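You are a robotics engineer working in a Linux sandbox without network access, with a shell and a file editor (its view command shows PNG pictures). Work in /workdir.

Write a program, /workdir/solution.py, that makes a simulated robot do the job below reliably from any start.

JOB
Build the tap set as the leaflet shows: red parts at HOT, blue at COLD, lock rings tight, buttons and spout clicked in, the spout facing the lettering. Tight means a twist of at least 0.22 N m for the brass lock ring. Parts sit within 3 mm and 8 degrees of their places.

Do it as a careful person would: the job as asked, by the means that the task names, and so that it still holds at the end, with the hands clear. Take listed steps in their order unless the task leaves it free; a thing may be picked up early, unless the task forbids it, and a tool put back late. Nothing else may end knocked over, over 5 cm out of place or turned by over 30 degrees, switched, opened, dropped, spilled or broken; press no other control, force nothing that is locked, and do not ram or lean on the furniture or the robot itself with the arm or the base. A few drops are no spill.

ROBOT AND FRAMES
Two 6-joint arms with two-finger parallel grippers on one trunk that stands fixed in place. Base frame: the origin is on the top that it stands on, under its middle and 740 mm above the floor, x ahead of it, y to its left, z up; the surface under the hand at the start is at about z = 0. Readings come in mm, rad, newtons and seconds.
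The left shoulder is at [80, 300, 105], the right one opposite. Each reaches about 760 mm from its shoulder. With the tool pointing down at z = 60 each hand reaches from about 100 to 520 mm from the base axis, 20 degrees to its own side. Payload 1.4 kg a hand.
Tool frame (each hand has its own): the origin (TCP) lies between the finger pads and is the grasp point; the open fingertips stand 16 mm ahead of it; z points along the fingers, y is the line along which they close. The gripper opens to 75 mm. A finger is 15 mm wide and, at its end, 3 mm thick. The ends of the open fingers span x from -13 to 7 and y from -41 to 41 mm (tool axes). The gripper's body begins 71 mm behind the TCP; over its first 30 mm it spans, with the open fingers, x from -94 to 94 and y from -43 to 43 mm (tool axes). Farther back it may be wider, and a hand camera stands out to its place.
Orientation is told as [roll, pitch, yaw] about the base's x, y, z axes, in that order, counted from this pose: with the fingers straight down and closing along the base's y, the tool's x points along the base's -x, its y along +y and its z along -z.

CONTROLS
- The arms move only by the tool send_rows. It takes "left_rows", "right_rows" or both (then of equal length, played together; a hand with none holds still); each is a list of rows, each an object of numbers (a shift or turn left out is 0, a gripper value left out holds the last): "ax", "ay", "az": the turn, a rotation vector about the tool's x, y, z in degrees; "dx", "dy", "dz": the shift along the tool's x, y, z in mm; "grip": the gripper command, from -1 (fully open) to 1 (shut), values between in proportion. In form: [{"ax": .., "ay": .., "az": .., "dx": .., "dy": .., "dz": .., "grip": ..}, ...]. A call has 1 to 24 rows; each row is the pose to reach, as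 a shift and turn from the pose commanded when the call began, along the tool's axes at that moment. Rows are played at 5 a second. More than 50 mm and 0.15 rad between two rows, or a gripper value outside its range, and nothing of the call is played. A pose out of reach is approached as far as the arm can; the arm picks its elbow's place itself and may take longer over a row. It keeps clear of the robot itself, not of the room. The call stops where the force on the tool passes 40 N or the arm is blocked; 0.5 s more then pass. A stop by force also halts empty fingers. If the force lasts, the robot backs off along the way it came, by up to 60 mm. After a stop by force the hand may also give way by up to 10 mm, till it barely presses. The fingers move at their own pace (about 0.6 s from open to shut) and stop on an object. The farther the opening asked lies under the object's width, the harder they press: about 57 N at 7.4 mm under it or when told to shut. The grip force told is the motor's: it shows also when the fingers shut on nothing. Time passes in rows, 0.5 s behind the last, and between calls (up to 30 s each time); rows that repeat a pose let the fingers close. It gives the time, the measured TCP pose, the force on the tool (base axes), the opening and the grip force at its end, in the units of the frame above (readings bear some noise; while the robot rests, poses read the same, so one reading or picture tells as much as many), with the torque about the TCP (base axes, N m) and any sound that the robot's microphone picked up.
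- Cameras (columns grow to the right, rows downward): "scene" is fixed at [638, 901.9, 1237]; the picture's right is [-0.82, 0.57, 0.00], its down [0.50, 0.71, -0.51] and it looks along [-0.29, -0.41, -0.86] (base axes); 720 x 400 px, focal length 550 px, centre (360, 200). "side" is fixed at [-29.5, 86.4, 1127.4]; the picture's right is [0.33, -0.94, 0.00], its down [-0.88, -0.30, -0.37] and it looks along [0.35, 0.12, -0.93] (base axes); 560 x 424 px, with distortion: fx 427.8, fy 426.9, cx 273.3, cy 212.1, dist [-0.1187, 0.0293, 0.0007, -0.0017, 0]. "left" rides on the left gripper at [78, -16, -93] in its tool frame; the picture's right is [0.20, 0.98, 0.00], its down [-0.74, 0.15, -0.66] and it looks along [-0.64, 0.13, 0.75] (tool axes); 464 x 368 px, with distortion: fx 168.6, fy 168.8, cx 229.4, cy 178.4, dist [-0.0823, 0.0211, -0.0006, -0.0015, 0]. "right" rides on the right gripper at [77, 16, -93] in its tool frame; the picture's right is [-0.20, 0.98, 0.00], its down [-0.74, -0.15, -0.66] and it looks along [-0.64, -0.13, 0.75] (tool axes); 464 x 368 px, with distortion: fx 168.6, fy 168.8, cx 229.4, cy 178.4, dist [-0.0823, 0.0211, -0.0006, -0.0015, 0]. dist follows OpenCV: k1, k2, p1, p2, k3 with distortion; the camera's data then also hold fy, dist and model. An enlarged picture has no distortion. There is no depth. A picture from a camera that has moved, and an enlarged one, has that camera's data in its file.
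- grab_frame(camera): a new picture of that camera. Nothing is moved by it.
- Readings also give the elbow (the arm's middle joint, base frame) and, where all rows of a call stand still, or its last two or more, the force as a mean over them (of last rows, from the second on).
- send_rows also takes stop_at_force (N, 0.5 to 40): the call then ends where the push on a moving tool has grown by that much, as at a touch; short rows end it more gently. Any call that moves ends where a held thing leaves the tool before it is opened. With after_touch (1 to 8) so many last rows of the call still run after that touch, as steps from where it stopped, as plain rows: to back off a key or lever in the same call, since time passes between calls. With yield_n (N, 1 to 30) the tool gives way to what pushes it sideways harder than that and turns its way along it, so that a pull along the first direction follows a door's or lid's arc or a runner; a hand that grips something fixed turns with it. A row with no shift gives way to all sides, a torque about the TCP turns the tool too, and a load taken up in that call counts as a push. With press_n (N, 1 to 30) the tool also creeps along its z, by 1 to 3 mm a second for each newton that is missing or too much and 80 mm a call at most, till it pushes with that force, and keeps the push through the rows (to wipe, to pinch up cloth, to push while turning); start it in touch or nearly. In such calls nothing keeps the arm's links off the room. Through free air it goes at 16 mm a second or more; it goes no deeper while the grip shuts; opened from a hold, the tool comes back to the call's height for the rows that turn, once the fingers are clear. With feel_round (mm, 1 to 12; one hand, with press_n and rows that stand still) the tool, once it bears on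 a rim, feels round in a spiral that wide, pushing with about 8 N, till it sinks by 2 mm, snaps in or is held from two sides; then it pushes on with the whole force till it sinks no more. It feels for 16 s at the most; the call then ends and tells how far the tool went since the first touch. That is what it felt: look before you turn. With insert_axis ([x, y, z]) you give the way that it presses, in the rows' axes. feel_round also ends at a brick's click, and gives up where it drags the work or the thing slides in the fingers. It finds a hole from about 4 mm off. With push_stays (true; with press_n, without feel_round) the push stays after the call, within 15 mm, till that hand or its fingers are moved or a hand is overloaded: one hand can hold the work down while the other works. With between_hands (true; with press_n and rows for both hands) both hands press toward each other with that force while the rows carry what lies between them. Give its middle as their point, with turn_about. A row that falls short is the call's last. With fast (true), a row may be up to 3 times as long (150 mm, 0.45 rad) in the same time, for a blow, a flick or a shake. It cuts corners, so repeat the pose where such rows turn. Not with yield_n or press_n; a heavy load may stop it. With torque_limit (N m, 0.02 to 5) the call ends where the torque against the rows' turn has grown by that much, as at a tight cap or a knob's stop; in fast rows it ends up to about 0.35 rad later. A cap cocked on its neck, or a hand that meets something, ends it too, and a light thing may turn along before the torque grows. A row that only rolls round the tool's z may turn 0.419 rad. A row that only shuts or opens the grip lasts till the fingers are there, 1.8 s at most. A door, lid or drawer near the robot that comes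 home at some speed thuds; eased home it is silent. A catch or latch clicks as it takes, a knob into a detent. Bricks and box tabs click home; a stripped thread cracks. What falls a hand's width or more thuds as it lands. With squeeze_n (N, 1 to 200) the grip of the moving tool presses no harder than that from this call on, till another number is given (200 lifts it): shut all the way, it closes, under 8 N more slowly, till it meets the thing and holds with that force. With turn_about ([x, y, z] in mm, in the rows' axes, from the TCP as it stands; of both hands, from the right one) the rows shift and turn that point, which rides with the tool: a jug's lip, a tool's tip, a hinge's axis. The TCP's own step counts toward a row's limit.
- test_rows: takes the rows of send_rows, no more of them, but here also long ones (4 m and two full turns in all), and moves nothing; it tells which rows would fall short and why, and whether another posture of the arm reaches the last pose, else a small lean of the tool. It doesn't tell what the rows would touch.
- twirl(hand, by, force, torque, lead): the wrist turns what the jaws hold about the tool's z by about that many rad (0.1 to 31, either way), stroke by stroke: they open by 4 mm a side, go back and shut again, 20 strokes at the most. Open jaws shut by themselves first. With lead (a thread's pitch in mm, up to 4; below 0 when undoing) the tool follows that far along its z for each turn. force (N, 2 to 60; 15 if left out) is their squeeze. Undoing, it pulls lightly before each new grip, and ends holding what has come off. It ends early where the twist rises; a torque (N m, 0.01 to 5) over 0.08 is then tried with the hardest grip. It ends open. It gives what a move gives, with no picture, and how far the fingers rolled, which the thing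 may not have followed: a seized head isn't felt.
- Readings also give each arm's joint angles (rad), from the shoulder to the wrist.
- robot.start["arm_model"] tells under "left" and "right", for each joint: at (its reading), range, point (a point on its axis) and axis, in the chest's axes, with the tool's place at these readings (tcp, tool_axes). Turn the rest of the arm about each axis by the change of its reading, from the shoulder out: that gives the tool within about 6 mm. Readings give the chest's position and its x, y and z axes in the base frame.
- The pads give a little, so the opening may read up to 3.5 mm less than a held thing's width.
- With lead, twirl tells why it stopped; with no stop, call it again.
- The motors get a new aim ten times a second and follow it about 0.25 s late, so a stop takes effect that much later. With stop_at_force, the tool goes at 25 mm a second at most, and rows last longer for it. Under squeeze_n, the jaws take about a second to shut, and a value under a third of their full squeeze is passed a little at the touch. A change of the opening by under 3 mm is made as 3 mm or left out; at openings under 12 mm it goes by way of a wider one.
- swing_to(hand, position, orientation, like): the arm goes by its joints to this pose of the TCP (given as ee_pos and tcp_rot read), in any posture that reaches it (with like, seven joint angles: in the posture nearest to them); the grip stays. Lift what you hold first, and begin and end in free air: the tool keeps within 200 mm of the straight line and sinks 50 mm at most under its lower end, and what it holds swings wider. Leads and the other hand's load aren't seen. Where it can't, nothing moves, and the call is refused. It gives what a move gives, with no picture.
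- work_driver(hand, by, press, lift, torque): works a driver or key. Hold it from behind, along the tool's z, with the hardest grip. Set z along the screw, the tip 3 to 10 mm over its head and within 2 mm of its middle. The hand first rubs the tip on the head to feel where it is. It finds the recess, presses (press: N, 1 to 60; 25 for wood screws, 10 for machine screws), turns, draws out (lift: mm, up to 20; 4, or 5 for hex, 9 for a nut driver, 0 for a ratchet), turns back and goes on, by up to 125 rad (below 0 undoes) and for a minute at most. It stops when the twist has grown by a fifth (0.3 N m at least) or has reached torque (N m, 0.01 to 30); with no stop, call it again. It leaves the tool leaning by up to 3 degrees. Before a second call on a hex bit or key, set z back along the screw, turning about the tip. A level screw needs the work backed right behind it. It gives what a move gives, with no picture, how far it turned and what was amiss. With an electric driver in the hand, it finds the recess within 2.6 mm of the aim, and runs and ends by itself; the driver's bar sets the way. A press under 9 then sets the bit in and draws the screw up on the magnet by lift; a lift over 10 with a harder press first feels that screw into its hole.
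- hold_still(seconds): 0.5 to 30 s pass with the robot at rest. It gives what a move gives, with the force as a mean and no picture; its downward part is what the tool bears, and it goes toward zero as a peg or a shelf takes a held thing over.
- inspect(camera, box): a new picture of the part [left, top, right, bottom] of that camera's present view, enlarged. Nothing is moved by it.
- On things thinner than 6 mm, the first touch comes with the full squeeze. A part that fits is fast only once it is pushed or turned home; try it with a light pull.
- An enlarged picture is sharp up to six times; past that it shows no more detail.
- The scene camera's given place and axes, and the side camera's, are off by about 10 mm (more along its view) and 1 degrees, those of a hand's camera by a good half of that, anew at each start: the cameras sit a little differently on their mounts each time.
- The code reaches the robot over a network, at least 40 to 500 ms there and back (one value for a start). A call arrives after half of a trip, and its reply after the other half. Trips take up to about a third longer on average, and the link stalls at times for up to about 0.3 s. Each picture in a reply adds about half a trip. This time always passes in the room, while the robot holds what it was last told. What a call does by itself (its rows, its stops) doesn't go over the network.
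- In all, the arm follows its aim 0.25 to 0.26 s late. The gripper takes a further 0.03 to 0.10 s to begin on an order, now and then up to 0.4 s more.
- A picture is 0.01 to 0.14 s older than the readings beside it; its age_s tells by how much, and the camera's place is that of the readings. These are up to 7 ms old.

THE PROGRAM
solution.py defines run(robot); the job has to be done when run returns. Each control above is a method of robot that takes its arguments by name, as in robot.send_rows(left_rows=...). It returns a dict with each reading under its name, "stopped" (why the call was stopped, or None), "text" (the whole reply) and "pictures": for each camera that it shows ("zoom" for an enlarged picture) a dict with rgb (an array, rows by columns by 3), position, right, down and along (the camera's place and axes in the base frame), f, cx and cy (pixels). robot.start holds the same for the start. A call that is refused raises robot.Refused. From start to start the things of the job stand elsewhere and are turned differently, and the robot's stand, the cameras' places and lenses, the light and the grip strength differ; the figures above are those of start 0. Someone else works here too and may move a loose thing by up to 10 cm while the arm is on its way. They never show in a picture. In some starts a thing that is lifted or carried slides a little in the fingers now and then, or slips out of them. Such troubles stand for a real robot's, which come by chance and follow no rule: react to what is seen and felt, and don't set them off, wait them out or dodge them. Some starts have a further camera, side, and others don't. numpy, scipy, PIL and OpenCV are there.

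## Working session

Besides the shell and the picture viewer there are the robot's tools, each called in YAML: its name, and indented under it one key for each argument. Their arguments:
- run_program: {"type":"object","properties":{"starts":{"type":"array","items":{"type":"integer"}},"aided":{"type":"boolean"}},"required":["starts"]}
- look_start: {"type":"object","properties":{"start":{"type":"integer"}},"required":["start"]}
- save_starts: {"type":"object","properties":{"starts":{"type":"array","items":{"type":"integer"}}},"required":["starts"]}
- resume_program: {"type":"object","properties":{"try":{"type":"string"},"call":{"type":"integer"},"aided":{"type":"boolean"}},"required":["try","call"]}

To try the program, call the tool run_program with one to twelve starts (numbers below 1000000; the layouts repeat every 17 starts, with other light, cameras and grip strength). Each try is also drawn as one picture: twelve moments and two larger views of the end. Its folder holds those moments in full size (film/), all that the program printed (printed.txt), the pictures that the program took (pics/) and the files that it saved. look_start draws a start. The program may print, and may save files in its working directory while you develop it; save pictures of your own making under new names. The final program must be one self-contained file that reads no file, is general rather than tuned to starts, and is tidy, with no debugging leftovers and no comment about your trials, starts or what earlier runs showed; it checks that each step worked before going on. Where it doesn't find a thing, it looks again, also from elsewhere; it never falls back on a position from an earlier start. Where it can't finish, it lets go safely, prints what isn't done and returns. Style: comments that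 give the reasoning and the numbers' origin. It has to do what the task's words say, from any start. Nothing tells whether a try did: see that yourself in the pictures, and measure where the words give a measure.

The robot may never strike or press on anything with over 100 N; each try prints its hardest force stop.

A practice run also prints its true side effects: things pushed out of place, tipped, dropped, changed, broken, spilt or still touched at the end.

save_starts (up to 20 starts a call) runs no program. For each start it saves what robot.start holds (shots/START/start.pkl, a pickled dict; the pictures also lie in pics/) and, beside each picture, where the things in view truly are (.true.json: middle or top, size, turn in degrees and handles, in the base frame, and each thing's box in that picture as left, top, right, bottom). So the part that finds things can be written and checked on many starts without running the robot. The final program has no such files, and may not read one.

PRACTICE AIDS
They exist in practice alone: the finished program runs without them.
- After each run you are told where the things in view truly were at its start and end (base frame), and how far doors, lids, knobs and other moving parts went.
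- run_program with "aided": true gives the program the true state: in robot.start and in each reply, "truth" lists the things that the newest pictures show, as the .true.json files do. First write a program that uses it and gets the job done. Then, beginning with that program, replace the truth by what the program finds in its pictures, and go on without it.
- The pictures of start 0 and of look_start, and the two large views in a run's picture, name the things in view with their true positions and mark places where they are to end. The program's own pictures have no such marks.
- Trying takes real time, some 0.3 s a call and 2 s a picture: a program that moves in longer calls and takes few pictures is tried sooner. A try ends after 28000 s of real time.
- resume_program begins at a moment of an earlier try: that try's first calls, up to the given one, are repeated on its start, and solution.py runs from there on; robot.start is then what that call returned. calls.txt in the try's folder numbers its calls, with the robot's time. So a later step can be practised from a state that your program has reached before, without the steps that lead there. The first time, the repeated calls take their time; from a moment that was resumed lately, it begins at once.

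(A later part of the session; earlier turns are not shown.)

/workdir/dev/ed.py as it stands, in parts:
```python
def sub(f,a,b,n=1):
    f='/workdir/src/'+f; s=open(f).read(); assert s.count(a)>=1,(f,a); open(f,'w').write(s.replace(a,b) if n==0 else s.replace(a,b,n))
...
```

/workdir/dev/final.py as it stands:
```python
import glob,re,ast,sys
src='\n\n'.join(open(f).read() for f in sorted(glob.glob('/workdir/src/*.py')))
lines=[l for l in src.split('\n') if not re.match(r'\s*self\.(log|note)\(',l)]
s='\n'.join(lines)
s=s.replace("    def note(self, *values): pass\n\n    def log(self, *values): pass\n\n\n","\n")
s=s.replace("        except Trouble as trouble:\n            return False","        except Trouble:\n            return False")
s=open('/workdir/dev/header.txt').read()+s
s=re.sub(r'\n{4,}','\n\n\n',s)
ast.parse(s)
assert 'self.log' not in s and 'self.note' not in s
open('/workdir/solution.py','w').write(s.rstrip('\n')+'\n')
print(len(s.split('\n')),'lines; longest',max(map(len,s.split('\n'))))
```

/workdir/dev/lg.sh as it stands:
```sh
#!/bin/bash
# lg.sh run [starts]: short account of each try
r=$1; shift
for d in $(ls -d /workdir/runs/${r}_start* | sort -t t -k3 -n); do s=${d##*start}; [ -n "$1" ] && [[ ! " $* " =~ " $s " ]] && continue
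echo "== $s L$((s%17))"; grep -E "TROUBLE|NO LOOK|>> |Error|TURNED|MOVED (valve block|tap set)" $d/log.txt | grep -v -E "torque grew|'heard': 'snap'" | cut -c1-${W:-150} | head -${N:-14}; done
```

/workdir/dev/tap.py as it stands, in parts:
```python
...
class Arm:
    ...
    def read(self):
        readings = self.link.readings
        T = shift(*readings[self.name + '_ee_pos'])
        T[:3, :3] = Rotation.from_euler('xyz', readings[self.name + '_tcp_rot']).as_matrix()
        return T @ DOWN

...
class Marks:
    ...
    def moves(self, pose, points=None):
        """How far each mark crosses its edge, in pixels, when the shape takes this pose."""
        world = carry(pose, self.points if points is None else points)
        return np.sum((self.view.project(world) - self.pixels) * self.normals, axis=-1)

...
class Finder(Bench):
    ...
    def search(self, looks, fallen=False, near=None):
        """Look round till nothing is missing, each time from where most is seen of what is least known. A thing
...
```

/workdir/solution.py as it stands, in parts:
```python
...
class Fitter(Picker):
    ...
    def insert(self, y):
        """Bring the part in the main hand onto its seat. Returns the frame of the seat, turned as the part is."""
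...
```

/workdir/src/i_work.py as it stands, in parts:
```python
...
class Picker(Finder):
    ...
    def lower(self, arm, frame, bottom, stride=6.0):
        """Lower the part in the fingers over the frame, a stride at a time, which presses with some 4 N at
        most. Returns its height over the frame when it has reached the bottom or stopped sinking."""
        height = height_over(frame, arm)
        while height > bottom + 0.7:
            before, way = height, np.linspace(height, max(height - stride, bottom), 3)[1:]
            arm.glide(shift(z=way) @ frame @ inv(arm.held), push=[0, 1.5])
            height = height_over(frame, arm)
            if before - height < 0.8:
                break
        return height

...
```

View /workdir/view/a.png

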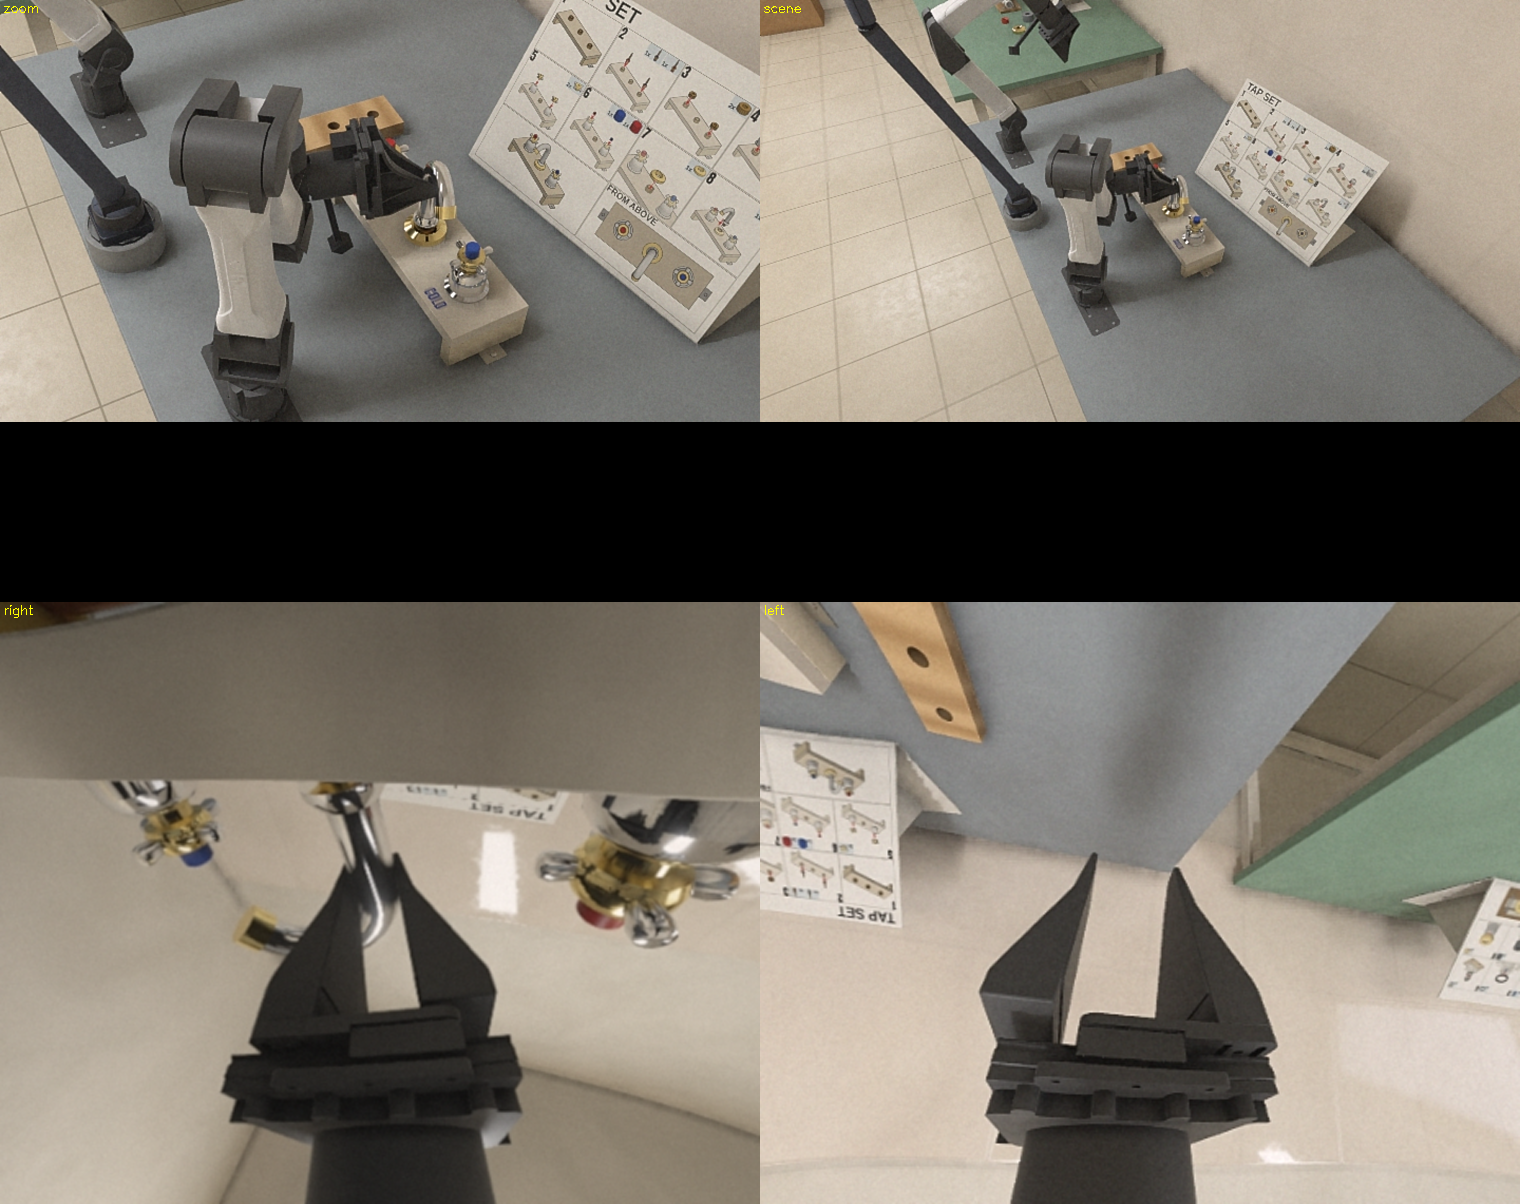

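```bash
cd /workdir; python3 - <<'EOF'
import glob,re
import numpy as np
rows=[]
for f in glob.glob('/workdir/runs/0[67]*_start*/moves.txt'):
    L=open(f).read().split('\n')
    for i,l in enumerate(L):
        m=re.search(r'F \[(.*)\]',l)
        if not m or ' lower ' not in l: continue
        F=np.array(m.group(1).split(),float)
        rows.append((F[2],' lower ' in L[i+1],f.split('/')[3],l.strip()[:160]))
z=np.array([r[0] for r in rows]); more=np.array([r[1] for r in rows])
print(len(z),np.percentile(z[more],[50,90,99,99.9,100]),np.percentile(z[~more],[50,90,99,99.9,100]))
for r in sorted([r for r in rows if r[1]],reverse=True)[:12]: print('%.0f'%r[0],r[2],r[3])
EOF
bash dev/lg.sh 078; bash dev/lg.sh 076
```

```text
5494 [0.8    3.5    5.9    6.8532 7.9   ] [4.     5.9    7.6    8.3928 8.9   ]
8 066_start3009 994 l glide lower 3 at [290.2 300.8 140.2] q [ 18.  -9.  97.  92.   9. -84.] cmd-read [ 0.08  0.29  0.99 -0.54 -0.53  0.03] F [1.3 1.5 7.9]
7 076_start3046 1080 l glide lower 3 at [336.7 149.1 133.6] q [-28.  13.  73.  88.   0.   3.] cmd-read [ 0.03  0.32  1.27 -1.18  0.34 -0.03] F [ 3.5 -2.3  7.1]
7 071_start3024 1080 r glide lower 3 at [ 240.1 -299.2   76.3] q [ -0. -12. 112.  77.  -0.  -0.] cmd-read [ 0.07  0.46  0.95 -1.05  0.13 -0.01] F [1.4 0.  7. ]
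7 066_start3007 1284 r glide lower 3 at [242.4 -96.1 141. ] q [ 53.   6.  79.  90.  -0. -22.] cmd-read [ 0.11  0.21  0.97 -0.69 -0.3  -0.11] F [2.1 3.  7. ]
7 076_start3042 1049 r glide lower 3 at [ 342.7 -102.1  103.2] q [ 12.  15.  93.  74. -39.  76.] cmd-read [ 0.06  1.16  0.52 -2.42  1.28  0.09] F [ 3.8 -3.3  6.9]
7 078_start4014 807 r glide lower 3 at [ 339.8 -201.2   80.2] q [ 9.  5. 95. 80. -1. 96.] cmd-read [-0.05  0.68  0.98 -0.9   0.22  0.21] F [1.4 0.2 6.8]
7 072_start3032 1107 r glide lower 3 at [337.  -99.9 133.1] q [36. 16. 69. 85. -0.  3.] cmd-read [-0.11  0.4   0.67 -0.61 -0.07 -0.04] F [2.8 2.2 6.8]
7 072_start3023 1703 r glide lower 3 at [ 334.3 -206.1  178.3] q [-14.   3.  99.  84. -54.  53.] cmd-read [ 0.34  0.6   1.55 -0.9  -0.44  0.45] F [ 2.9 -2.3  6.8]
7 072_start3023 1719 r glide lower 3 at [ 336.3 -208.   176.6] q [-14.   4.  99.  83. -54.  53.] cmd-read [ 0.75  1.05  1.04 -1.65 -0.53  0.07] F [-0.5 -2.6  6.7]
7 062_start2028 814 r glide lower 3 at [ 337.9 -200.1   77.4] q [ 21. -12. 114.  48.   1.  -2.] cmd-read [-0.18  0.61  0.85 -0.57 -0.06 -0.04] F [1.2 0.3 6.7]
7 078_start4016 1006 r glide lower 3 at [ 329.7 -397.7  132.5] q [-19.  -8.  99.  65.   0.   9.] cmd-read [-0.13  0.51  1.15 -0.38  0.23 -0.01] F [0.3 0.1 6.6]
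7 066_start3001 281 r glide lower 3 at [ 339.8 -101.   106.4] q [33. 18. 73. 83.  2. 33.] cmd-read [-0.1   0.24  1.07 -1.1   0.04  0.03] F [4.2 3.1 6.6]
== 4007 L12
== 4010 L15
1370 >> send_rows {'left hand out of reach, approached as far as the arm can': "row 5 (row 5: the arm would meet the robot's body; short by 4.0 mm and
1371 TROUBLE the left arm cannot get there
1480 TROUBLE the blue button is not where it was
== 4011 L16
== 4012 L0
== 4013 L1
== 4014 L2
1100 MOVED valve block [251. -11.  13.] -> [248.  -2.  13.] yaw -86.0 -88.0 tilt 0 since 1096
1100 >> send_rows {'stopped': 'stopped in row 4 (right hand): the held thing left the tool; the commanded pose is now the measured one'}
1101 TROUBLE the right arm stopped: stopped in row 4 (right hand): the held thing left the tool; the commanded pose is now the measured one
== 4015 L3
1188 TROUBLE the fingers met something on their way
== 4016 L4
 327 >> send_rows {'stopped': 'stopped in row 6 (right hand): the held thing left the tool; the commanded pose is now the measured one'}
 328 TROUBLE the right arm stopped: stopped in row 6 (right hand): the held thing left the tool; the commanded pose is now the measured one
1096 >> send_rows {'stopped': 'stopped in row 13 (right hand): the held thing left the tool; the commanded pose is now the measured one', 'heard': 'th
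1097 TROUBLE the right arm stopped: stopped in row 13 (right hand): the held thing left the tool; the commanded pose is now the measured one
1312 TROUBLE the spout does not sit at its place
== 4024 L12
== 4027 L15
== 3042 L16
1138 TROUBLE the bell cover does not go onto its seat
1231 TROUBLE the bell cover is not where it was
1356 >> send_rows {'stopped': 'stopped in row 5 (right hand): the held thing left the tool; the commanded pose is now the measured one'}
1357 TROUBLE the right arm stopped: stopped in row 5 (right hand): the held thing left the tool; the commanded pose is now the measured one
1628 MOVED valve block [344.  55.  13.] -> [343.  51.  13.] yaw -90.0 -92.0 tilt 0 since 1624
1628 >> send_rows {'stopped': 'stopped in row 4 (right hand): the held thing left the tool; the commanded pose is now the measured one'}
1629 TROUBLE the right arm stopped: stopped in row 4 (right hand): the held thing left the tool; the commanded pose is now the measured one
1668 MOVED valve block [343.  51.  13.] -> [340.  49.  13.] yaw -92.0 -92.0 tilt 0 since 1666
== 3043 L0
 707 TROUBLE the bell cover is not where it was
1152 MOVED tap set leaflet [560. 102. 133.] -> [566. 101. 133.] yaw -88.0 -90.0 tilt 0 since 1151
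== 3044 L1
== 3045 L2
 470 TROUBLE the lock ring is not where it was
1138 TROUBLE the spout does not sit at its place
== 3046 L3
== 3047 L4
== 3048 L5
 588 >> send_rows {'stopped': 'stopped in row 5 (right hand): the held thing left the tool; the commanded pose is now the measured one'}
 590 TROUBLE the right arm stopped: stopped in row 5 (right hand): the held thing left the tool; the commanded pose is now the measured one
== 3049 L6
== 3050 L7
 935 TROUBLE the bell cover is not where it was
1275 MOVED tap set leaflet [ 578. -172.  133.] -> [ 580. -176.  133.] yaw -88.0 -88.0 tilt 0 since 1273
== 3051 L8
```

```bash
cd /workdir; grep -B8 -A6 "MOVED tap set" runs/076_start3043/log.txt runs/076_start3050/log.txt | cut -c16-190; awk '$1>=1135 && $1<=1160' runs/076_start3043/moves.txt | cut -c1-170;  awk '$1>=1262 && $1<=1282' runs/076_start3050/moves.txt | cut -c1-170; grep -c "MOVED tap set" runs/0[67]*/log.txt | grep -v ":0"
```

```text
043/log.txt-1134 #140 seat seat 0.62 [-0.96 -0.32  0.11  0.08 -0.01 -0.12]
043/log.txt-1134 #141 on collar 0.77 [ 0.28  0.34 -0.05 -0.17  0.27 -0.92]
043/log.txt-1134 confirm [ 0.28  0.34 -0.05 -0.17  0.27 -0.86]
043/log.txt-1134 STEP spout 0.00
043/log.txt-1134 costs 100.24 122.02 inf
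043/log.txt-1134 grip left spout [404.14 413.41  14.64] lean 11.82 opening 37
043/log.txt-1140 spare 231.01
043/log.txt-1145 #142 seen spout 0.56 [ 2.68 -4.54  0.11  0.32 -0.69 -1.63]
043/log.txt:1152 MOVED tap set leaflet [560. 102. 133.] -> [566. 101. 133.] yaw -88.0 -90.0 tilt 0 since 1151
043/log.txt-1157 in [-0.1  -0.06 -0.78 -0.19 -0.19  0.12]
043/log.txt-1158 MOVED silver spout [406. 413.  14.] -> [407. 409.  16.] yaw 96.0 139.0 tilt 94 since 1157
043/log.txt-1160 #143 held spout 0.54 [-6.19 -1.35  4.21 -0.78  5.51 -3.64] [70.15 -6.19 14.13]
043/log.txt-1175 #144 held spout 0.53 [ 0.31  0.21 -0.02  0.26 -0.13 -0.25] [70.22 -5.87 13.95]
043/log.txt-1175 #145 seat seat 0.59 [ 0.29  0.02 -1.14 -0.12  0.13  0.65]
043/log.txt-1190 low [ 0.06 -0.3  -3.58 -0.28 -0.09  0.41] [0. 0.]

050/log.txt-1250 #218 on collar 0.79 [-0.4   0.43  0.5  -0.06 -0.25 -0.24]
050/log.txt-1250 confirm [-0.4   0.43  0.5  -0.06 -0.25 -0.22]
050/log.txt-1250 STEP spout 0.00
050/log.txt-1250 costs inf 188.38 inf
050/log.txt-1250 move to [204.96  91.11  17.48] 93.00
050/log.txt-1250 grip left spout [433.7   57.12  32.66] lean 15.62 opening 37
050/log.txt-1257 spare 234.00
050/log.txt-1267 #219 seen spout 0.57 [ 5.01  2.85 -2.94 -0.03  0.13 -1.62]
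050/log.txt:1275 MOVED tap set leaflet [ 578. -172.  133.] -> [ 580. -176.  133.] yaw -88.0 -88.0 tilt 0 since 1273
050/log.txt-1278 in [ 0.35  0.54 -2.66 -0.03  0.34 -0.01]
050/log.txt-1283 #220 held spout 0.56 [-1.53 -0.   -0.54 -1.02  1.3   3.04] [87.35 23.28 -2.67]
050/log.txt-1293 #221 held spout 0.55 [-0.13 -0.09  0.07  0.68 -0.13 -0.2 ] [87.24 23.36 -2.78]
050/log.txt-1311 costs 101.15 109.07 inf
050/log.txt-1311 grip right spout [204.42  13.83  14.27] lean 25.42 opening 37
050/log.txt-1316 spare 61.28
1145 l follow route 16 at [439.  395.8  61.2] q [ 4. 25. 76. 77. -9. 87.] cmd-read [-0.03  1.04 -1.36  0.35 -0.58  0.15] F [-4.1 -0.3 -0.2]
1148 l settle go_in 8 at [444.  399.6  44.5] q [  4.  29.  74.  77. -10.  88.] cmd-read [ 0.03  0.01 -0.49  0.09  0.09  0.04] F [-1.6  0.  -0.1]
1151 l settle go_in 8 at [445.4 399.3  45.9] q [  4.  29.  74.  77. -10.  88.] cmd-read [ 0.05 -0.08 -0.23 -0.06  0.05  0.15] F [ 0.  -0.2  0.8]
1152 l glide reach 6 at [444.  406.8  15.5] q [  6.  31.  79.  71. -10.  89.] cmd-read [ 0.14  0.93  0.42 -0.98 -0.15  0.39] F [-0.8 -0.4  3. ]
1154 l glide reach 2 at [443.4 406.1  13.1] q [  5.  31.  79.  70. -10.  89.] cmd-read [-0.06  1.14 -0.23 -0.4  -0.41 -0.11] F [-0.9 -0.6  2.3]
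1155 l glide reach 2 at [443.1 406.4  12.9] q [  5.  31.  79.  70. -10.  89.] cmd-read [ 0.01  1.21 -0.75 -0.03 -0.47 -0.51] F [-3.5 -0.6  2. ]
1156 l glide reach 2 at [443.2 405.7  12.9] q [  5.  31.  79.  70. -10.  89.] cmd-read [ 0.04  1.21 -0.65 -0.41 -0.53 -0.47] F [-5.5 -1.3  1.7]
1157 l glide reach 2 at [443.8 406.5  12.6] q [  5.  31.  79.  70. -10.  89.] cmd-read [ 0.08  1.26 -0.66 -0.4  -0.59 -0.52] F [-3.6 -1.1  1. ]
1160 l glide lift 7 at [442.4 406.7  40. ] q [  5.  30.  75.  77. -11.  89.] cmd-read [ 0.09 -1.08 -1.21  0.69 -0.19 -0.26] F [-0.2  0.  -4.2]
1263 r follow route 21 at [  31.8 -636.5  261.4] q [-93.   4.  56.  91.   0.   3.] cmd-read [-0.39  0.22  0.12 -0.45 -0.36 -0.17] F [ 0.4  2.6 -3.1]
1267 l follow route 14 at [478.4  64.3  79.3] q [-19.  43.  44.  85.  16. -77.] cmd-read [-0.37  0.67 -0.17 -0.09  0.31 -0.55] F [-0.3  0.5  0.8]
1271 l settle go_in 8 at [476.   53.4  60.4] q [-21.  43.  50.  79.  17. -79.] cmd-read [-0.04 -0.3  -0.18 -0.04  0.18  0.  ] F [-0.8 -0.3 -0.5]
1273 l settle go_in 8 at [477.2  52.4  63.9] q [-21.  42.  50.  79.  17. -79.] cmd-read [-0.05  0.   -0.41  0.37  0.11  0.14] F [ 3.8 -1.6  0.4]
1275 l glide reach 6 at [475.7  43.9  38.6] q [-21.  43.  55.  73.  18. -80.] cmd-read [-0.62  1.87 -0.38 -0.24 -0.58 -0.18] F [0.2 0.5 4.1]
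1276 l glide reach 2 at [475.1  43.4  35.9] q [-22.  43.  55.  73.  17. -80.] cmd-read [-0.51  1.59 -0.3  -0.8  -0.51 -0.25] F [-3.4  3.7  1.6]
1277 l glide reach 2 at [475.1  43.2  34.7] q [-22.  43.  55.  73.  17. -80.] cmd-read [-0.52  1.73 -0.   -0.76 -0.62 -0.37] F [0.4 2.  2.5]
1278 l glide reach 2 at [474.9  43.3  33.7] q [-22.  44.  55.  73.  17. -80.] cmd-read [-0.6   1.62  0.03 -1.08 -0.8  -0.43] F [0.8 1.7 2.5]
1278 l glide reach 2 at [475.   43.1  32.9] q [-22.  44.  55.  73.  17. -80.] cmd-read [-0.64  1.57  0.2  -1.13 -0.91 -0.52] F [-1.9  1.4  2.5]
1281 l glide lift 5 at [477.7  51.1  34.2] q [-21.  43.  56.  72.  18. -79.] cmd-read [ 0.33 -0.85  1.01 -0.11 -0.78  0.11] F [ 3.7 -2.6  1. ]
runs/066_start3009/log.txt:1
runs/076_start3043/log.txt:1
runs/076_start3050/log.txt:1
```

```bash
cd /workdir; cat > /tmp/e1.py <<'EOF'
import sys; sys.path.insert(0,'dev')
from ed import *
sub('i_work.py','''a stride at a time, which presses with some 4 N at
        most. Returns its height over the frame when it has reached the bottom or stopped sinking."""''','''a stride at a time, which presses with some 4 N.
        Returns its height over the frame when it has reached the bottom, stopped sinking or jammed. A jammed part
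        gives in the fingers, so only the force tells of it: friction and the push together read as 9 N at most."""''')
sub('i_work.py','''            if before - height < 0.8:
''','''            if before - height < 0.8 or self.link.readings[arm.name + '_ft_force'][2] > 13:
''')
EOF
python3 /tmp/e1.py; python3 dev/build.py; python3 dev/final.py; python3 /tmp/chk.py | grep -v "shadows [az] "; diff solution.py dev/final_077.py; cp solution.py dev/final_080.py
```

```text
2675 lines; longest 120
unused def run
unused global run
[]
2183,2185c2183,2184
<         """Lower the part in the fingers over the frame, a stride at a time, which presses with some 4 N.
<         Returns its height over the frame when it has reached the bottom, stopped sinking or jammed. A jammed part
<         gives in the fingers, so only the force tells of it: friction and the push together read as 9 N at most."""
---
>         """Lower the part in the fingers over the frame, a stride at a time, which presses with some 4 N at
>         most. Returns its height over the frame when it has reached the bottom or stopped sinking."""
2191c2190
<             if before - height < 0.8 or self.link.readings[arm.name + '_ft_force'][2] > 13:
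---
>             if before - height < 0.8:
```

run_program:
  starts: [5011,5012,5013,5014,5015,5016,5017,5018,5019,5020]

```text
start 5011: the program ran to its end; ended at 1627 s after 914 calls; force stops 0; side effects: none; picture: runs/080_start5011/film.png
truly, at the start (base frame, mm): red valve middle [252.0, -196.0, 38.0], turned -142.0 degrees; silver bell cover middle [429.0, -255.0, 19.0], turned -170.0 degrees; gold cross handle middle [243.0, -426.0, 11.0], turned -42.0 degrees; blue valve middle [378.0, 250.0, 38.0], turned -126.0 degrees; silver bell cover middle [421.0, -375.0, 19.0], turned 64.0 degrees; gold cross handle middle [349.0, -466.0, 11.0], turned 0.0 degrees; gold spout collar middle [495.0, 198.0, 7.0], turned -22.0 degrees; brass lock ring middle [128.0, 216.0, 8.0], turned 3.0 degrees; red button middle [245.0, -71.0, 6.0], turned -99.0 degrees; brass lock ring middle [316.0, 182.0, 8.0], turned 125.0 degrees; blue button middle [175.0, -232.0, 6.0], turned 136.0 degrees; silver spout middle [473.0, 93.0, 14.0], turned 95.0 degrees; tap set leaflet middle [624.0, -237.0, 133.0], turned -83.0 degrees; valve block middle [343.0, 61.0, 13.0], turned -89.0 degrees
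truly, at the end (base frame, mm): red valve middle [338.0, -100.0, 86.0], turned 180.0 degrees; silver bell cover middle [338.0, -100.0, 75.0], turned 139.0 degrees; gold cross handle middle [339.0, -100.0, 105.0], turned 0.0 degrees; blue valve middle [339.0, -300.0, 86.0], turned 0.0 degrees; silver bell cover middle [339.0, -301.0, 75.0], turned 33.0 degrees; gold cross handle middle [339.0, -301.0, 105.0], turned 0.0 degrees; gold spout collar middle [339.0, -200.0, 63.0], turned 132.0 degrees; brass lock ring middle [339.0, -300.0, 69.0], turned 163.0 degrees; red button middle [338.0, -100.0, 122.0], turned -72.0 degrees; brass lock ring middle [339.0, -100.0, 69.0], turned 60.0 degrees; blue button middle [339.0, -300.0, 122.0], turned 89.0 degrees; silver spout middle [302.0, -199.0, 116.0], turned -91.0 degrees; valve block middle [343.0, 61.0, 13.0], turned -89.0 degrees
The tap set is built.

start 5012: the program ran to its end; ended at 2254 s after 1214 calls; force stops 0; side effects: none; picture: runs/080_start5012/film.png
truly, at the start (base frame, mm): red valve middle [395.0, 135.0, 38.0], turned 14.0 degrees; silver bell cover middle [147.0, -241.0, 19.0], turned -5.0 degrees; gold cross handle middle [372.0, -517.0, 11.0], turned -38.0 degrees; blue valve middle [227.0, 195.0, 38.0], turned 139.0 degrees; silver bell cover middle [476.0, -424.0, 19.0], turned 40.0 degrees; gold cross handle middle [176.0, -457.0, 11.0], turned 90.0 degrees; gold spout collar middle [464.0, 167.0, 7.0], turned -94.0 degrees; brass lock ring middle [208.0, 269.0, 8.0], turned -139.0 degrees; red button middle [153.0, -20.0, 6.0], turned -17.0 degrees; brass lock ring middle [371.0, 217.0, 8.0], turned 81.0 degrees; blue button middle [223.0, -181.0, 6.0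], turned -76.0 degrees; silver spout middle [425.0, 47.0, 18.0], turned -49.0 degrees; valve block middle [313.0, 75.0, 13.0], turned -83.0 degrees; tap set leaflet middle [594.0, -107.0, 133.0], turned -95.0 degrees
truly, at the end (base frame, mm): red valve middle [339.0, -99.0, 86.0], turned 0.0 degrees; silver bell cover middle [339.0, -99.0, 75.0], turned 160.0 degrees; gold cross handle middle [339.0, -300.0, 105.0], turned 0.0 degrees; blue valve middle [339.0, -300.0, 86.0], turned -179.0 degrees; silver bell cover middle [339.0, -299.0, 75.0], turned 57.0 degrees; gold cross handle middle [339.0, -99.0, 105.0], turned 180.0 degrees; gold spout collar middle [339.0, -199.0, 63.0], turned 90.0 degrees; brass lock ring middle [339.0, -300.0, 69.0], turned 137.0 degrees; red button middle [339.0, -99.0, 122.0], turned -51.0 degrees; brass lock ring middle [339.0, -100.0, 69.0], turned -46.0 degrees; blue button middle [339.0, -300.0, 122.0], turned -157.0 degrees; silver spout middle [302.0, -200.0, 116.0], turned -90.0 degrees; valve block middle [313.0, 75.0, 13.0], turned -83.0 degrees
spout: the spout does not go onto its seat
The tap set is built.

start 5013: the program ran to its end; ended at 1404 s after 925 calls; force stops 0; side effects: none; picture: runs/080_start5013/film.png
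truly, at the start (base frame, mm): red valve middle [218.0, 205.0, 38.0], turned 20.0 degrees; silver bell cover middle [217.0, -433.0, 19.0], turned 169.0 degrees; gold cross handle middle [87.0, -626.0, 11.0], turned -61.0 degrees; blue valve middle [9.0, -122.0, 38.0], turned 21.0 degrees; silver bell cover middle [244.0, -559.0, 19.0], turned 166.0 degrees; gold cross handle middle [322.0, -260.0, 11.0], turned -133.0 degrees; gold spout collar middle [378.0, 91.0, 7.0], turned 115.0 degrees; brass lock ring middle [-19.0, 207.0, 8.0], turned 46.0 degrees; red button middle [122.0, -127.0, 6.0], turned 16.0 degrees; brass lock ring middle [162.0, 180.0, 8.0], turned 62.0 degrees; blue button middle [159.0, -238.0, 6.0], turned 140.0 degrees; silver spout middle [262.0, -9.0, 72.0], turned -2.0 degrees; tap set leaflet middle [517.0, -198.0, 133.0], turned -95.0 degrees; valve block middle [199.0, 33.0, 13.0], turned -92.0 degrees
truly, at the end (base frame, mm): red valve middle [239.0, -100.0, 86.0], turned -90.0 degrees; silver bell cover middle [239.0, -100.0, 75.0], turned -101.0 degrees; gold cross handle middle [239.0, -300.0, 105.0], turned 0.0 degrees; blue valve middle [239.0, -300.0, 86.0], turned 0.0 degrees; silver bell cover middle [239.0, -300.0, 75.0], turned -147.0 degrees; gold cross handle middle [239.0, -100.0, 105.0], turned -180.0 degrees; gold spout collar middle [240.0, -200.0, 63.0], turned -153.0 degrees; brass lock ring middle [239.0, -300.0, 69.0], turned -30.0 degrees; red button middle [239.0, -100.0, 122.0], turned 2.0 degrees; brass lock ring middle [239.0, -100.0, 69.0], turned 15.0 degrees; blue button middle [239.0, -300.0, 122.0], turned 148.0 degrees; silver spout middle [202.0, -200.0, 116.0], turned -90.0 degrees; valve block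 middle [198.0, 33.0, 13.0], turned -92.0 degrees
The tap set is built.

start 5014: the program ran to its end; ended at 1391 s after 892 calls; force stops 0; side effects: none; picture: runs/080_start5014/film.png
truly, at the start (base frame, mm): red valve middle [632.0, 137.0, 38.0], turned 134.0 degrees; silver bell cover middle [156.0, -335.0, 19.0], turned 68.0 degrees; gold cross handle middle [200.0, -475.0, 11.0], turned -52.0 degrees; blue valve middle [141.0, 116.0, 38.0], turned 99.0 degrees; silver bell cover middle [292.0, -465.0, 19.0], turned 84.0 degrees; gold cross handle middle [81.0, -505.0, 11.0], turned 101.0 degrees; gold spout collar middle [423.0, 270.0, 7.0], turned 98.0 degrees; brass lock ring middle [218.0, 176.0, 8.0], turned 116.0 degrees; red button middle [227.0, -204.0, 6.0], turned 14.0 degrees; brass lock ring middle [329.0, 199.0, 8.0], turned 5.0 degrees; blue button middle [235.0, -332.0, 6.0], turned 19.0 degrees; silver spout middle [421.0, 99.0, 14.0], turned 124.0 degrees; tap set leaflet middle [568.0, -285.0, 133.0], turned -83.0 degrees; valve block middle [344.0, 55.0, 13.0], turned -90.0 degrees
truly, at the end (base frame, mm): red valve middle [339.0, -100.0, 86.0], turned 0.0 degrees; silver bell cover middle [338.0, -100.0, 75.0], turned 35.0 degrees; gold cross handle middle [339.0, -100.0, 105.0], turned 0.0 degrees; silver bell cover middle [339.0, -300.0, 75.0], turned 112.0 degrees; gold cross handle middle [338.0, -300.0, 105.0], turned 180.0 degrees; gold spout collar middle [339.0, -200.0, 63.0], turned 19.0 degrees; brass lock ring middle [339.0, -300.0, 69.0], turned 31.0 degrees; red button middle [339.0, -100.0, 122.0], turned -23.0 degrees; brass lock ring middle [339.0, -100.0, 69.0], turned -149.0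 degrees; blue button middle [338.0, -300.0, 122.0], turned 102.0 degrees; silver spout middle [302.0, -200.0, 116.0], turned -90.0 degrees; valve block middle [344.0, 54.0, 13.0], turned -90.0 degrees
The tap set is built.

start 5015: the program ran to its end; ended at 1205 s after 762 calls; force stops 0; side effects: none; picture: runs/080_start5015/film.png
truly, at the start (base frame, mm): red valve middle [408.0, 296.0, 38.0], turned -75.0 degrees; silver bell cover middle [196.0, 299.0, 19.0], turned 8.0 degrees; gold cross handle middle [221.0, -167.0, 11.0], turned -112.0 degrees; blue valve middle [121.0, 463.0, 38.0], turned 43.0 degrees; silver bell cover middle [314.0, -90.0, 19.0], turned 147.0 degrees; gold cross handle middle [223.0, -69.0, 11.0], turned -10.0 degrees; gold spout collar middle [613.0, 480.0, 7.0], turned 3.0 degrees; brass lock ring middle [361.0, 613.0, 8.0], turned 37.0 degrees; red button middle [118.0, 378.0, 6.0], turned 78.0 degrees; brass lock ring middle [233.0, 543.0, 8.0], turned -80.0 degrees; blue button middle [121.0, 122.0, 6.0], turned -175.0 degrees; silver spout middle [406.0, 413.0, 14.0], turned 96.0 degrees; valve block middle [294.0, 455.0, 13.0], turned -90.0 degrees; tap set leaflet middle [560.0, 102.0, 133.0], turned -88.0 degrees
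truly, at the end (base frame, mm): red valve middle [289.0, 300.0, 86.0], turned -90.0 degrees; silver bell cover middle [290.0, 300.0, 75.0], turned -31.0 degrees; gold cross handle middle [289.0, 100.0, 105.0], turned 1.0 degrees; blue valve middle [289.0, 100.0, 86.0], turned 0.0 degrees; silver bell cover middle [289.0, 101.0, 75.0], turned 163.0 degrees; gold cross handle middle [289.0, 300.0, 105.0], turned 90.0 degrees; gold spout collar middle [290.0, 200.0, 63.0], turned -28.0 degrees; brass lock ring middle [289.0, 100.0, 69.0], turned -99.0 degrees; red button middle [289.0, 300.0, 122.0], turned 74.0 degrees; brass lock ring middle [289.0, 300.0, 69.0], turned -159.0 degrees; blue button middle [289.0, 100.0, 122.0], turned 156.0 degrees; silver spout middle [252.0, 201.0, 116.0], turned -91.0 degrees; valve block middle [294.0, 455.0, 13.0], turned -90.0 degrees
The tap set is built.

start 5016: the program ran to its end; ended at 1544 s after 859 calls; force stops 0; side effects: none; picture: runs/080_start5016/film.png
truly, at the start (base frame, mm): red valve middle [265.0, -119.0, 38.0], turned 97.0 degrees; silver bell cover middle [320.0, -497.0, 19.0], turned -30.0 degrees; gold cross handle middle [148.0, -547.0, 11.0], turned -168.0 degrees; blue valve middle [149.0, -157.0, 38.0], turned 38.0 degrees; silver bell cover middle [231.0, -293.0, 19.0], turned -81.0 degrees; gold cross handle middle [492.0, -636.0, 11.0], turned 34.0 degrees; gold spout collar middle [514.0, 209.0, 7.0], turned 43.0 degrees; brass lock ring middle [249.0, 191.0, 8.0], turned -28.0 degrees; red button middle [267.0, -191.0, 6.0], turned 16.0 degrees; brass lock ring middle [377.0, 182.0, 8.0], turned 83.0 degrees; blue button middle [194.0, -221.0, 6.0], turned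 89.0 degrees; silver spout middle [497.0, 65.0, 14.0], turned 90.0 degrees; tap set leaflet middle [618.0, -321.0, 133.0], turned -93.0 degrees; valve block middle [344.0, 55.0, 13.0], turned -90.0 degrees
truly, at the end (base frame, mm): red valve middle [339.0, -100.0, 86.0], turned 90.0 degrees; silver bell cover middle [339.0, -300.0, 75.0], turned -75.0 degrees; gold cross handle middle [339.0, -100.0, 105.0], turned -90.0 degrees; blue valve middle [339.0, -300.0, 86.0], turned 0.0 degrees; silver bell cover middle [339.0, -100.0, 75.0], turned 79.0 degrees; gold cross handle middle [339.0, -300.0, 105.0], turned 90.0 degrees; gold spout collar middle [340.0, -200.0, 63.0], turned 15.0 degrees; brass lock ring middle [339.0, -300.0, 69.0], turned 176.0 degrees; red button middle [339.0, -100.0, 122.0], turned 59.0 degrees; brass lock ring middle [339.0, -100.0, 69.0], turned -115.0 degrees; blue button middle [339.0, -300.0, 122.0], turned 99.0 degrees; silver spout middle [302.0, -200.0, 116.0], turned -90.0 degrees; valve block middle [344.0, 55.0, 13.0], turned -90.0 degrees
The tap set is built.

start 5017: the program ran to its end; ended at 1621 s after 1091 calls; force stops 0; side effects: none; picture: runs/080_start5017/film.png
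truly, at the start (base frame, mm): red valve middle [414.0, -231.0, 38.0], turned 102.0 degrees; silver bell cover middle [412.0, -366.0, 19.0], turned 167.0 degrees; gold cross handle middle [357.0, -628.0, 11.0], turned -65.0 degrees; blue valve middle [547.0, -23.0, 38.0], turned 53.0 degrees; silver bell cover middle [209.0, -473.0, 19.0], turned -22.0 degrees; gold cross handle middle [325.0, -510.0, 11.0], turned 129.0 degrees; gold spout collar middle [439.0, 106.0, 7.0], turned 33.0 degrees; brass lock ring middle [158.0, 73.0, 8.0], turned 178.0 degrees; red button middle [121.0, -145.0, 6.0], turned -156.0 degrees; brass lock ring middle [329.0, 184.0, 8.0], turned -18.0 degrees; blue button middle [182.0, -374.0, 6.0], turned 32.0 degrees; silver spout middle [348.0, -60.0, 25.0], turned -60.0 degrees; valve block middle [252.0, -11.0, 13.0], turned -86.0 degrees; tap set leaflet middle [591.0, -320.0, 133.0], turned -91.0 degrees
truly, at the end (base frame, mm): red valve middle [339.0, -200.0, 86.0], turned 89.0 degrees; silver bell cover middle [339.0, -400.0, 75.0], turned 51.0 degrees; gold cross handle middle [339.0, -400.0, 105.0], turned 0.0 degrees; blue valve middle [339.0, -401.0, 86.0], turned 0.0 degrees; silver bell cover middle [339.0, -200.0, 75.0], turned 43.0 degrees; gold cross handle middle [339.0, -200.0, 105.0], turned 90.0 degrees; gold spout collar middle [340.0, -300.0, 63.0], turned -165.0 degrees; brass lock ring middle [339.0, -200.0, 69.0], turned 33.0 degrees; red button middle [339.0, -200.0, 122.0], turned 180.0 degrees; brass lock ring middle [339.0, -400.0, 69.0], turned -115.0 degrees; blue button middle [339.0, -401.0, 122.0], turned 83.0 degrees; silver spout middle [302.0, -300.0, 116.0], turned -89.0 degrees; valve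 block middle [251.0, -11.0, 13.0], turned -86.0 degrees
bell cover: the bell cover is not where it was
bell cover: the bell cover is not where it was
bell cover: the bell cover is not where it was
bell cover: the bell cover is not where it was
The tap set is built.

start 5018: the program ran to its end; ended at 1314 s after 755 calls; force stops 0; side effects: none; picture: runs/080_start5018/film.png
truly, at the start (base frame, mm): red valve middle [406.0, 212.0, 38.0], turned 127.0 degrees; silver bell cover middle [292.0, 0.0, 19.0], turned -34.0 degrees; gold cross handle middle [409.0, -98.0, 11.0], turned -110.0 degrees; blue valve middle [148.0, 221.0, 38.0], turned 67.0 degrees; silver bell cover middle [422.0, 98.0, 19.0], turned 153.0 degrees; gold cross handle middle [232.0, -191.0, 11.0], turned -39.0 degrees; gold spout collar middle [118.0, 492.0, 7.0], turned 169.0 degrees; brass lock ring middle [230.0, 620.0, 8.0], turned -41.0 degrees; red button middle [209.0, 435.0, 6.0], turned 31.0 degrees; brass lock ring middle [361.0, 636.0, 8.0], turned -96.0 degrees; blue button middle [183.0, 266.0, 6.0], turned 34.0 degrees; silver spout middle [362.0, 413.0, 44.0], turned 69.0 degrees; tap set leaflet middle [627.0, 214.0, 133.0], turned -102.0 degrees; valve block middle [344.0, 508.0, 13.0], turned -89.0 degrees
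truly, at the end (base frame, mm): red valve middle [339.0, 350.0, 86.0], turned 90.0 degrees; silver bell cover middle [339.0, 149.0, 75.0], turned -16.0 degrees; gold cross handle middle [339.0, 350.0, 105.0], turned -90.0 degrees; blue valve middle [339.0, 150.0, 86.0], turned -180.0 degrees; silver bell cover middle [338.0, 350.0, 75.0], turned -125.0 degrees; gold cross handle middle [339.0, 150.0, 105.0], turned 0.0 degrees; gold spout collar middle [338.0, 250.0, 63.0], turned 93.0 degrees; brass lock ring middle [339.0, 150.0, 69.0], turned -80.0 degrees; red button middle [339.0, 350.0, 122.0], turned 1.0 degrees; brass lock ring middle [339.0, 350.0, 69.0], turned -145.0 degrees; blue button middle [339.0, 150.0, 122.0], turned -21.0 degrees; silver spout middle [302.0, 250.0, 116.0], turned -90.0 degrees; valve block middle [344.0, 508.0, 13.0], turned -89.0 degrees
The tap set is built.

start 5019: the program ran to its end; ended at 1166 s after 760 calls; force stops 0; side effects: none; picture: runs/080_start5019/film.png
truly, at the start (base frame, mm): red valve middle [378.0, 172.0, 38.0], turned -134.0 degrees; silver bell cover middle [155.0, -507.0, 19.0], turned 120.0 degrees; gold cross handle middle [506.0, -594.0, 11.0], turned 55.0 degrees; blue valve middle [252.0, -388.0, 38.0], turned 50.0 degrees; silver bell cover middle [315.0, -556.0, 19.0], turned 134.0 degrees; gold cross handle middle [311.0, -679.0, 11.0], turned -101.0 degrees; gold spout collar middle [177.0, 60.0, 7.0], turned -168.0 degrees; brass lock ring middle [189.0, 136.0, 8.0], turned -95.0 degrees; red button middle [145.0, -206.0, 6.0], turned -70.0 degrees; brass lock ring middle [354.0, 55.0, 8.0], turned -17.0 degrees; blue button middle [253.0, -213.0, 6.0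], turned -129.0 degrees; silver spout middle [476.0, 8.0, 14.0], turned 50.0 degrees; tap set leaflet middle [629.0, -317.0, 133.0], turned -89.0 degrees; valve block middle [353.0, -33.0, 13.0], turned -86.0 degrees
truly, at the end (base frame, mm): red valve middle [339.0, -200.0, 86.0], turned -179.0 degrees; silver bell cover middle [338.0, -200.0, 75.0], turned -163.0 degrees; gold cross handle middle [339.0, -200.0, 105.0], turned 90.0 degrees; blue valve middle [339.0, -400.0, 86.0], turned 90.0 degrees; silver bell cover middle [339.0, -401.0, 75.0], turned 175.0 degrees; gold cross handle middle [339.0, -401.0, 105.0], turned -1.0 degrees; gold spout collar middle [339.0, -301.0, 63.0], turned 119.0 degrees; brass lock ring middle [339.0, -400.0, 69.0], turned 156.0 degrees; red button middle [339.0, -200.0, 122.0], turned -60.0 degrees; brass lock ring middle [339.0, -200.0, 69.0], turned -65.0 degrees; blue button middle [339.0, -400.0, 122.0], turned -147.0 degrees; silver spout middle [302.0, -300.0, 116.0], turned -91.0 degrees; valve block middle [353.0, -33.0, 13.0], turned -86.0 degrees
The tap set is built.

start 5020: the program ran to its end; ended at 1192 s after 747 calls; force stops 0; side effects: none; picture: runs/080_start5020/film.png
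truly, at the start (base frame, mm): red valve middle [218.0, -254.0, 38.0], turned 57.0 degrees; silver bell cover middle [461.0, -582.0, 19.0], turned -175.0 degrees; gold cross handle middle [427.0, -686.0, 11.0], turned 18.0 degrees; blue valve middle [272.0, -299.0, 38.0], turned 105.0 degrees; silver bell cover middle [295.0, -681.0, 19.0], turned 1.0 degrees; gold cross handle middle [119.0, -426.0, 11.0], turned 139.0 degrees; gold spout collar middle [491.0, 47.0, 7.0], turned 152.0 degrees; brass lock ring middle [121.0, 89.0, 8.0], turned 89.0 degrees; red button middle [209.0, -193.0, 6.0], turned -142.0 degrees; brass lock ring middle [292.0, 103.0, 8.0], turned -18.0 degrees; blue button middle [266.0, -226.0, 6.0], turned -48.0 degrees; silver spout middle [361.0, -78.0, 72.0], turned -10.0 degrees; tap set leaflet middle [609.0, -268.0, 133.0], turned -69.0 degrees; valve block middle [304.0, -27.0, 13.0], turned -100.0 degrees
truly, at the end (base frame, mm): red valve middle [339.0, -200.0, 86.0], turned 0.0 degrees; silver bell cover middle [338.0, -200.0, 75.0], turned -120.0 degrees; gold cross handle middle [339.0, -400.0, 105.0], turned 90.0 degrees; silver bell cover middle [338.0, -400.0, 75.0], turned 41.0 degrees; gold cross handle middle [339.0, -200.0, 105.0], turned 89.0 degrees; gold spout collar middle [340.0, -300.0, 63.0], turned 142.0 degrees; brass lock ring middle [339.0, -400.0, 69.0], turned -37.0 degrees; red button middle [339.0, -200.0, 122.0], turned -80.0 degrees; brass lock ring middle [339.0, -200.0, 69.0], turned 18.0 degrees; blue button middle [339.0, -400.0, 122.0], turned -56.0 degrees; silver spout middle [302.0, -300.0, 116.0], turned -90.0 degrees; valve block middle [304.0, -27.0, 13.0], turned -100.0 degrees
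The tap set is built.
```

```bash
cd /workdir; cmp solution.py dev/final_080.py; for s in 5012 5017; do d=runs/080_start$s; ls $d/film | tr '\n' ' '; echo; ls $d/pics | grep -c png; done; awk '$2>1330' runs/080_start5012/calls.txt | grep -v "send_rows\|test_rows" | awk '{printf "%s:%d:%s ", $1,$2,substr($4,1,2)} END {print ""}' | fold -w 200; ls runs/080_start5012/pics | grep png | sort -n | tail -48 | tr '\n' ' '
```

```text
00_0s.png 01_47s.png 02_109s.png 03_194s.png 04_307s.png 05_486s.png 06_792s.png 07_981s.png 08_1211s.png 09_1491s.png 10_1833s.png 11_2254s.png 
182
00_0s.png 01_55s.png 02_95s.png 03_157s.png 04_250s.png 05_394s.png 06_551s.png 07_758s.png 08_934s.png 09_1150s.png 10_1344s.png 11_1621s.png 
355
655:1335:in 659:1343:in 660:1345:in 675:1367:in 676:1367:in 681:1376:in 687:1386:in 691:1395:in 692:1397:in 704:1415:in 705:1416:in 712:1435:in 723:1454:in 727:1464:in 745:1501:in 754:1516:in 759:1528
:in 760:1531:in 771:1547:in 772:1548:in 777:1557:in 784:1569:in 790:1585:in 791:1587:in 843:1664:in 844:1667:in 888:1731:in 889:1734:in 930:1795:in 931:1798:in 978:1866:sw 979:1867:sw 981:1870:in 985:
1882:in 1000:1905:in 1009:1920:in 1015:1936:in 1016:1938:in 1017:1939:in 1057:1998:in 1058:2001:in 1107:2073:in 1108:2076:in 1157:2148:in 1158:2151:in 1174:2177:in 1175:2178:in 1187:2201:in 1198:2221:
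in 1199:2222:in 1202:2230:in 1203:2230:in 1206:2238:in 1207:2239:in 1210:2244:in 1211:2244:in 
746_zoom.png 750_zoom.png 751_zoom.png 764_zoom.png 765_zoom.png 772_zoom.png 783_zoom.png 787_zoom.png 806_zoom.png 815_zoom.png 820_zoom.png 821_zoom.png 832_zoom.png 833_zoom.png 838_zoom.png 846_zoom.png 852_zoom.png 853_zoom.png 906_zoom.png 907_zoom.png 951_zoom.png 952_zoom.png 994_zoom.png 995_zoom.png 1046_zoom.png 1050_zoom.png 1065_zoom.png 1074_zoom.png 1081_zoom.png 1082_zoom.png 1083_zoom.png 1123_zoom.png 1124_zoom.png 1174_zoom.png 1175_zoom.png 1225_zoom.png 1226_zoom.png 1242_zoom.png 1243_zoom.png 1255_zoom.png 1266_zoom.png 1267_zoom.png 1270_zoom.png 1271_zoom.png 1274_zoom.png 1275_zoom.png 1278_zoom.png 1279_zoom.png 
```

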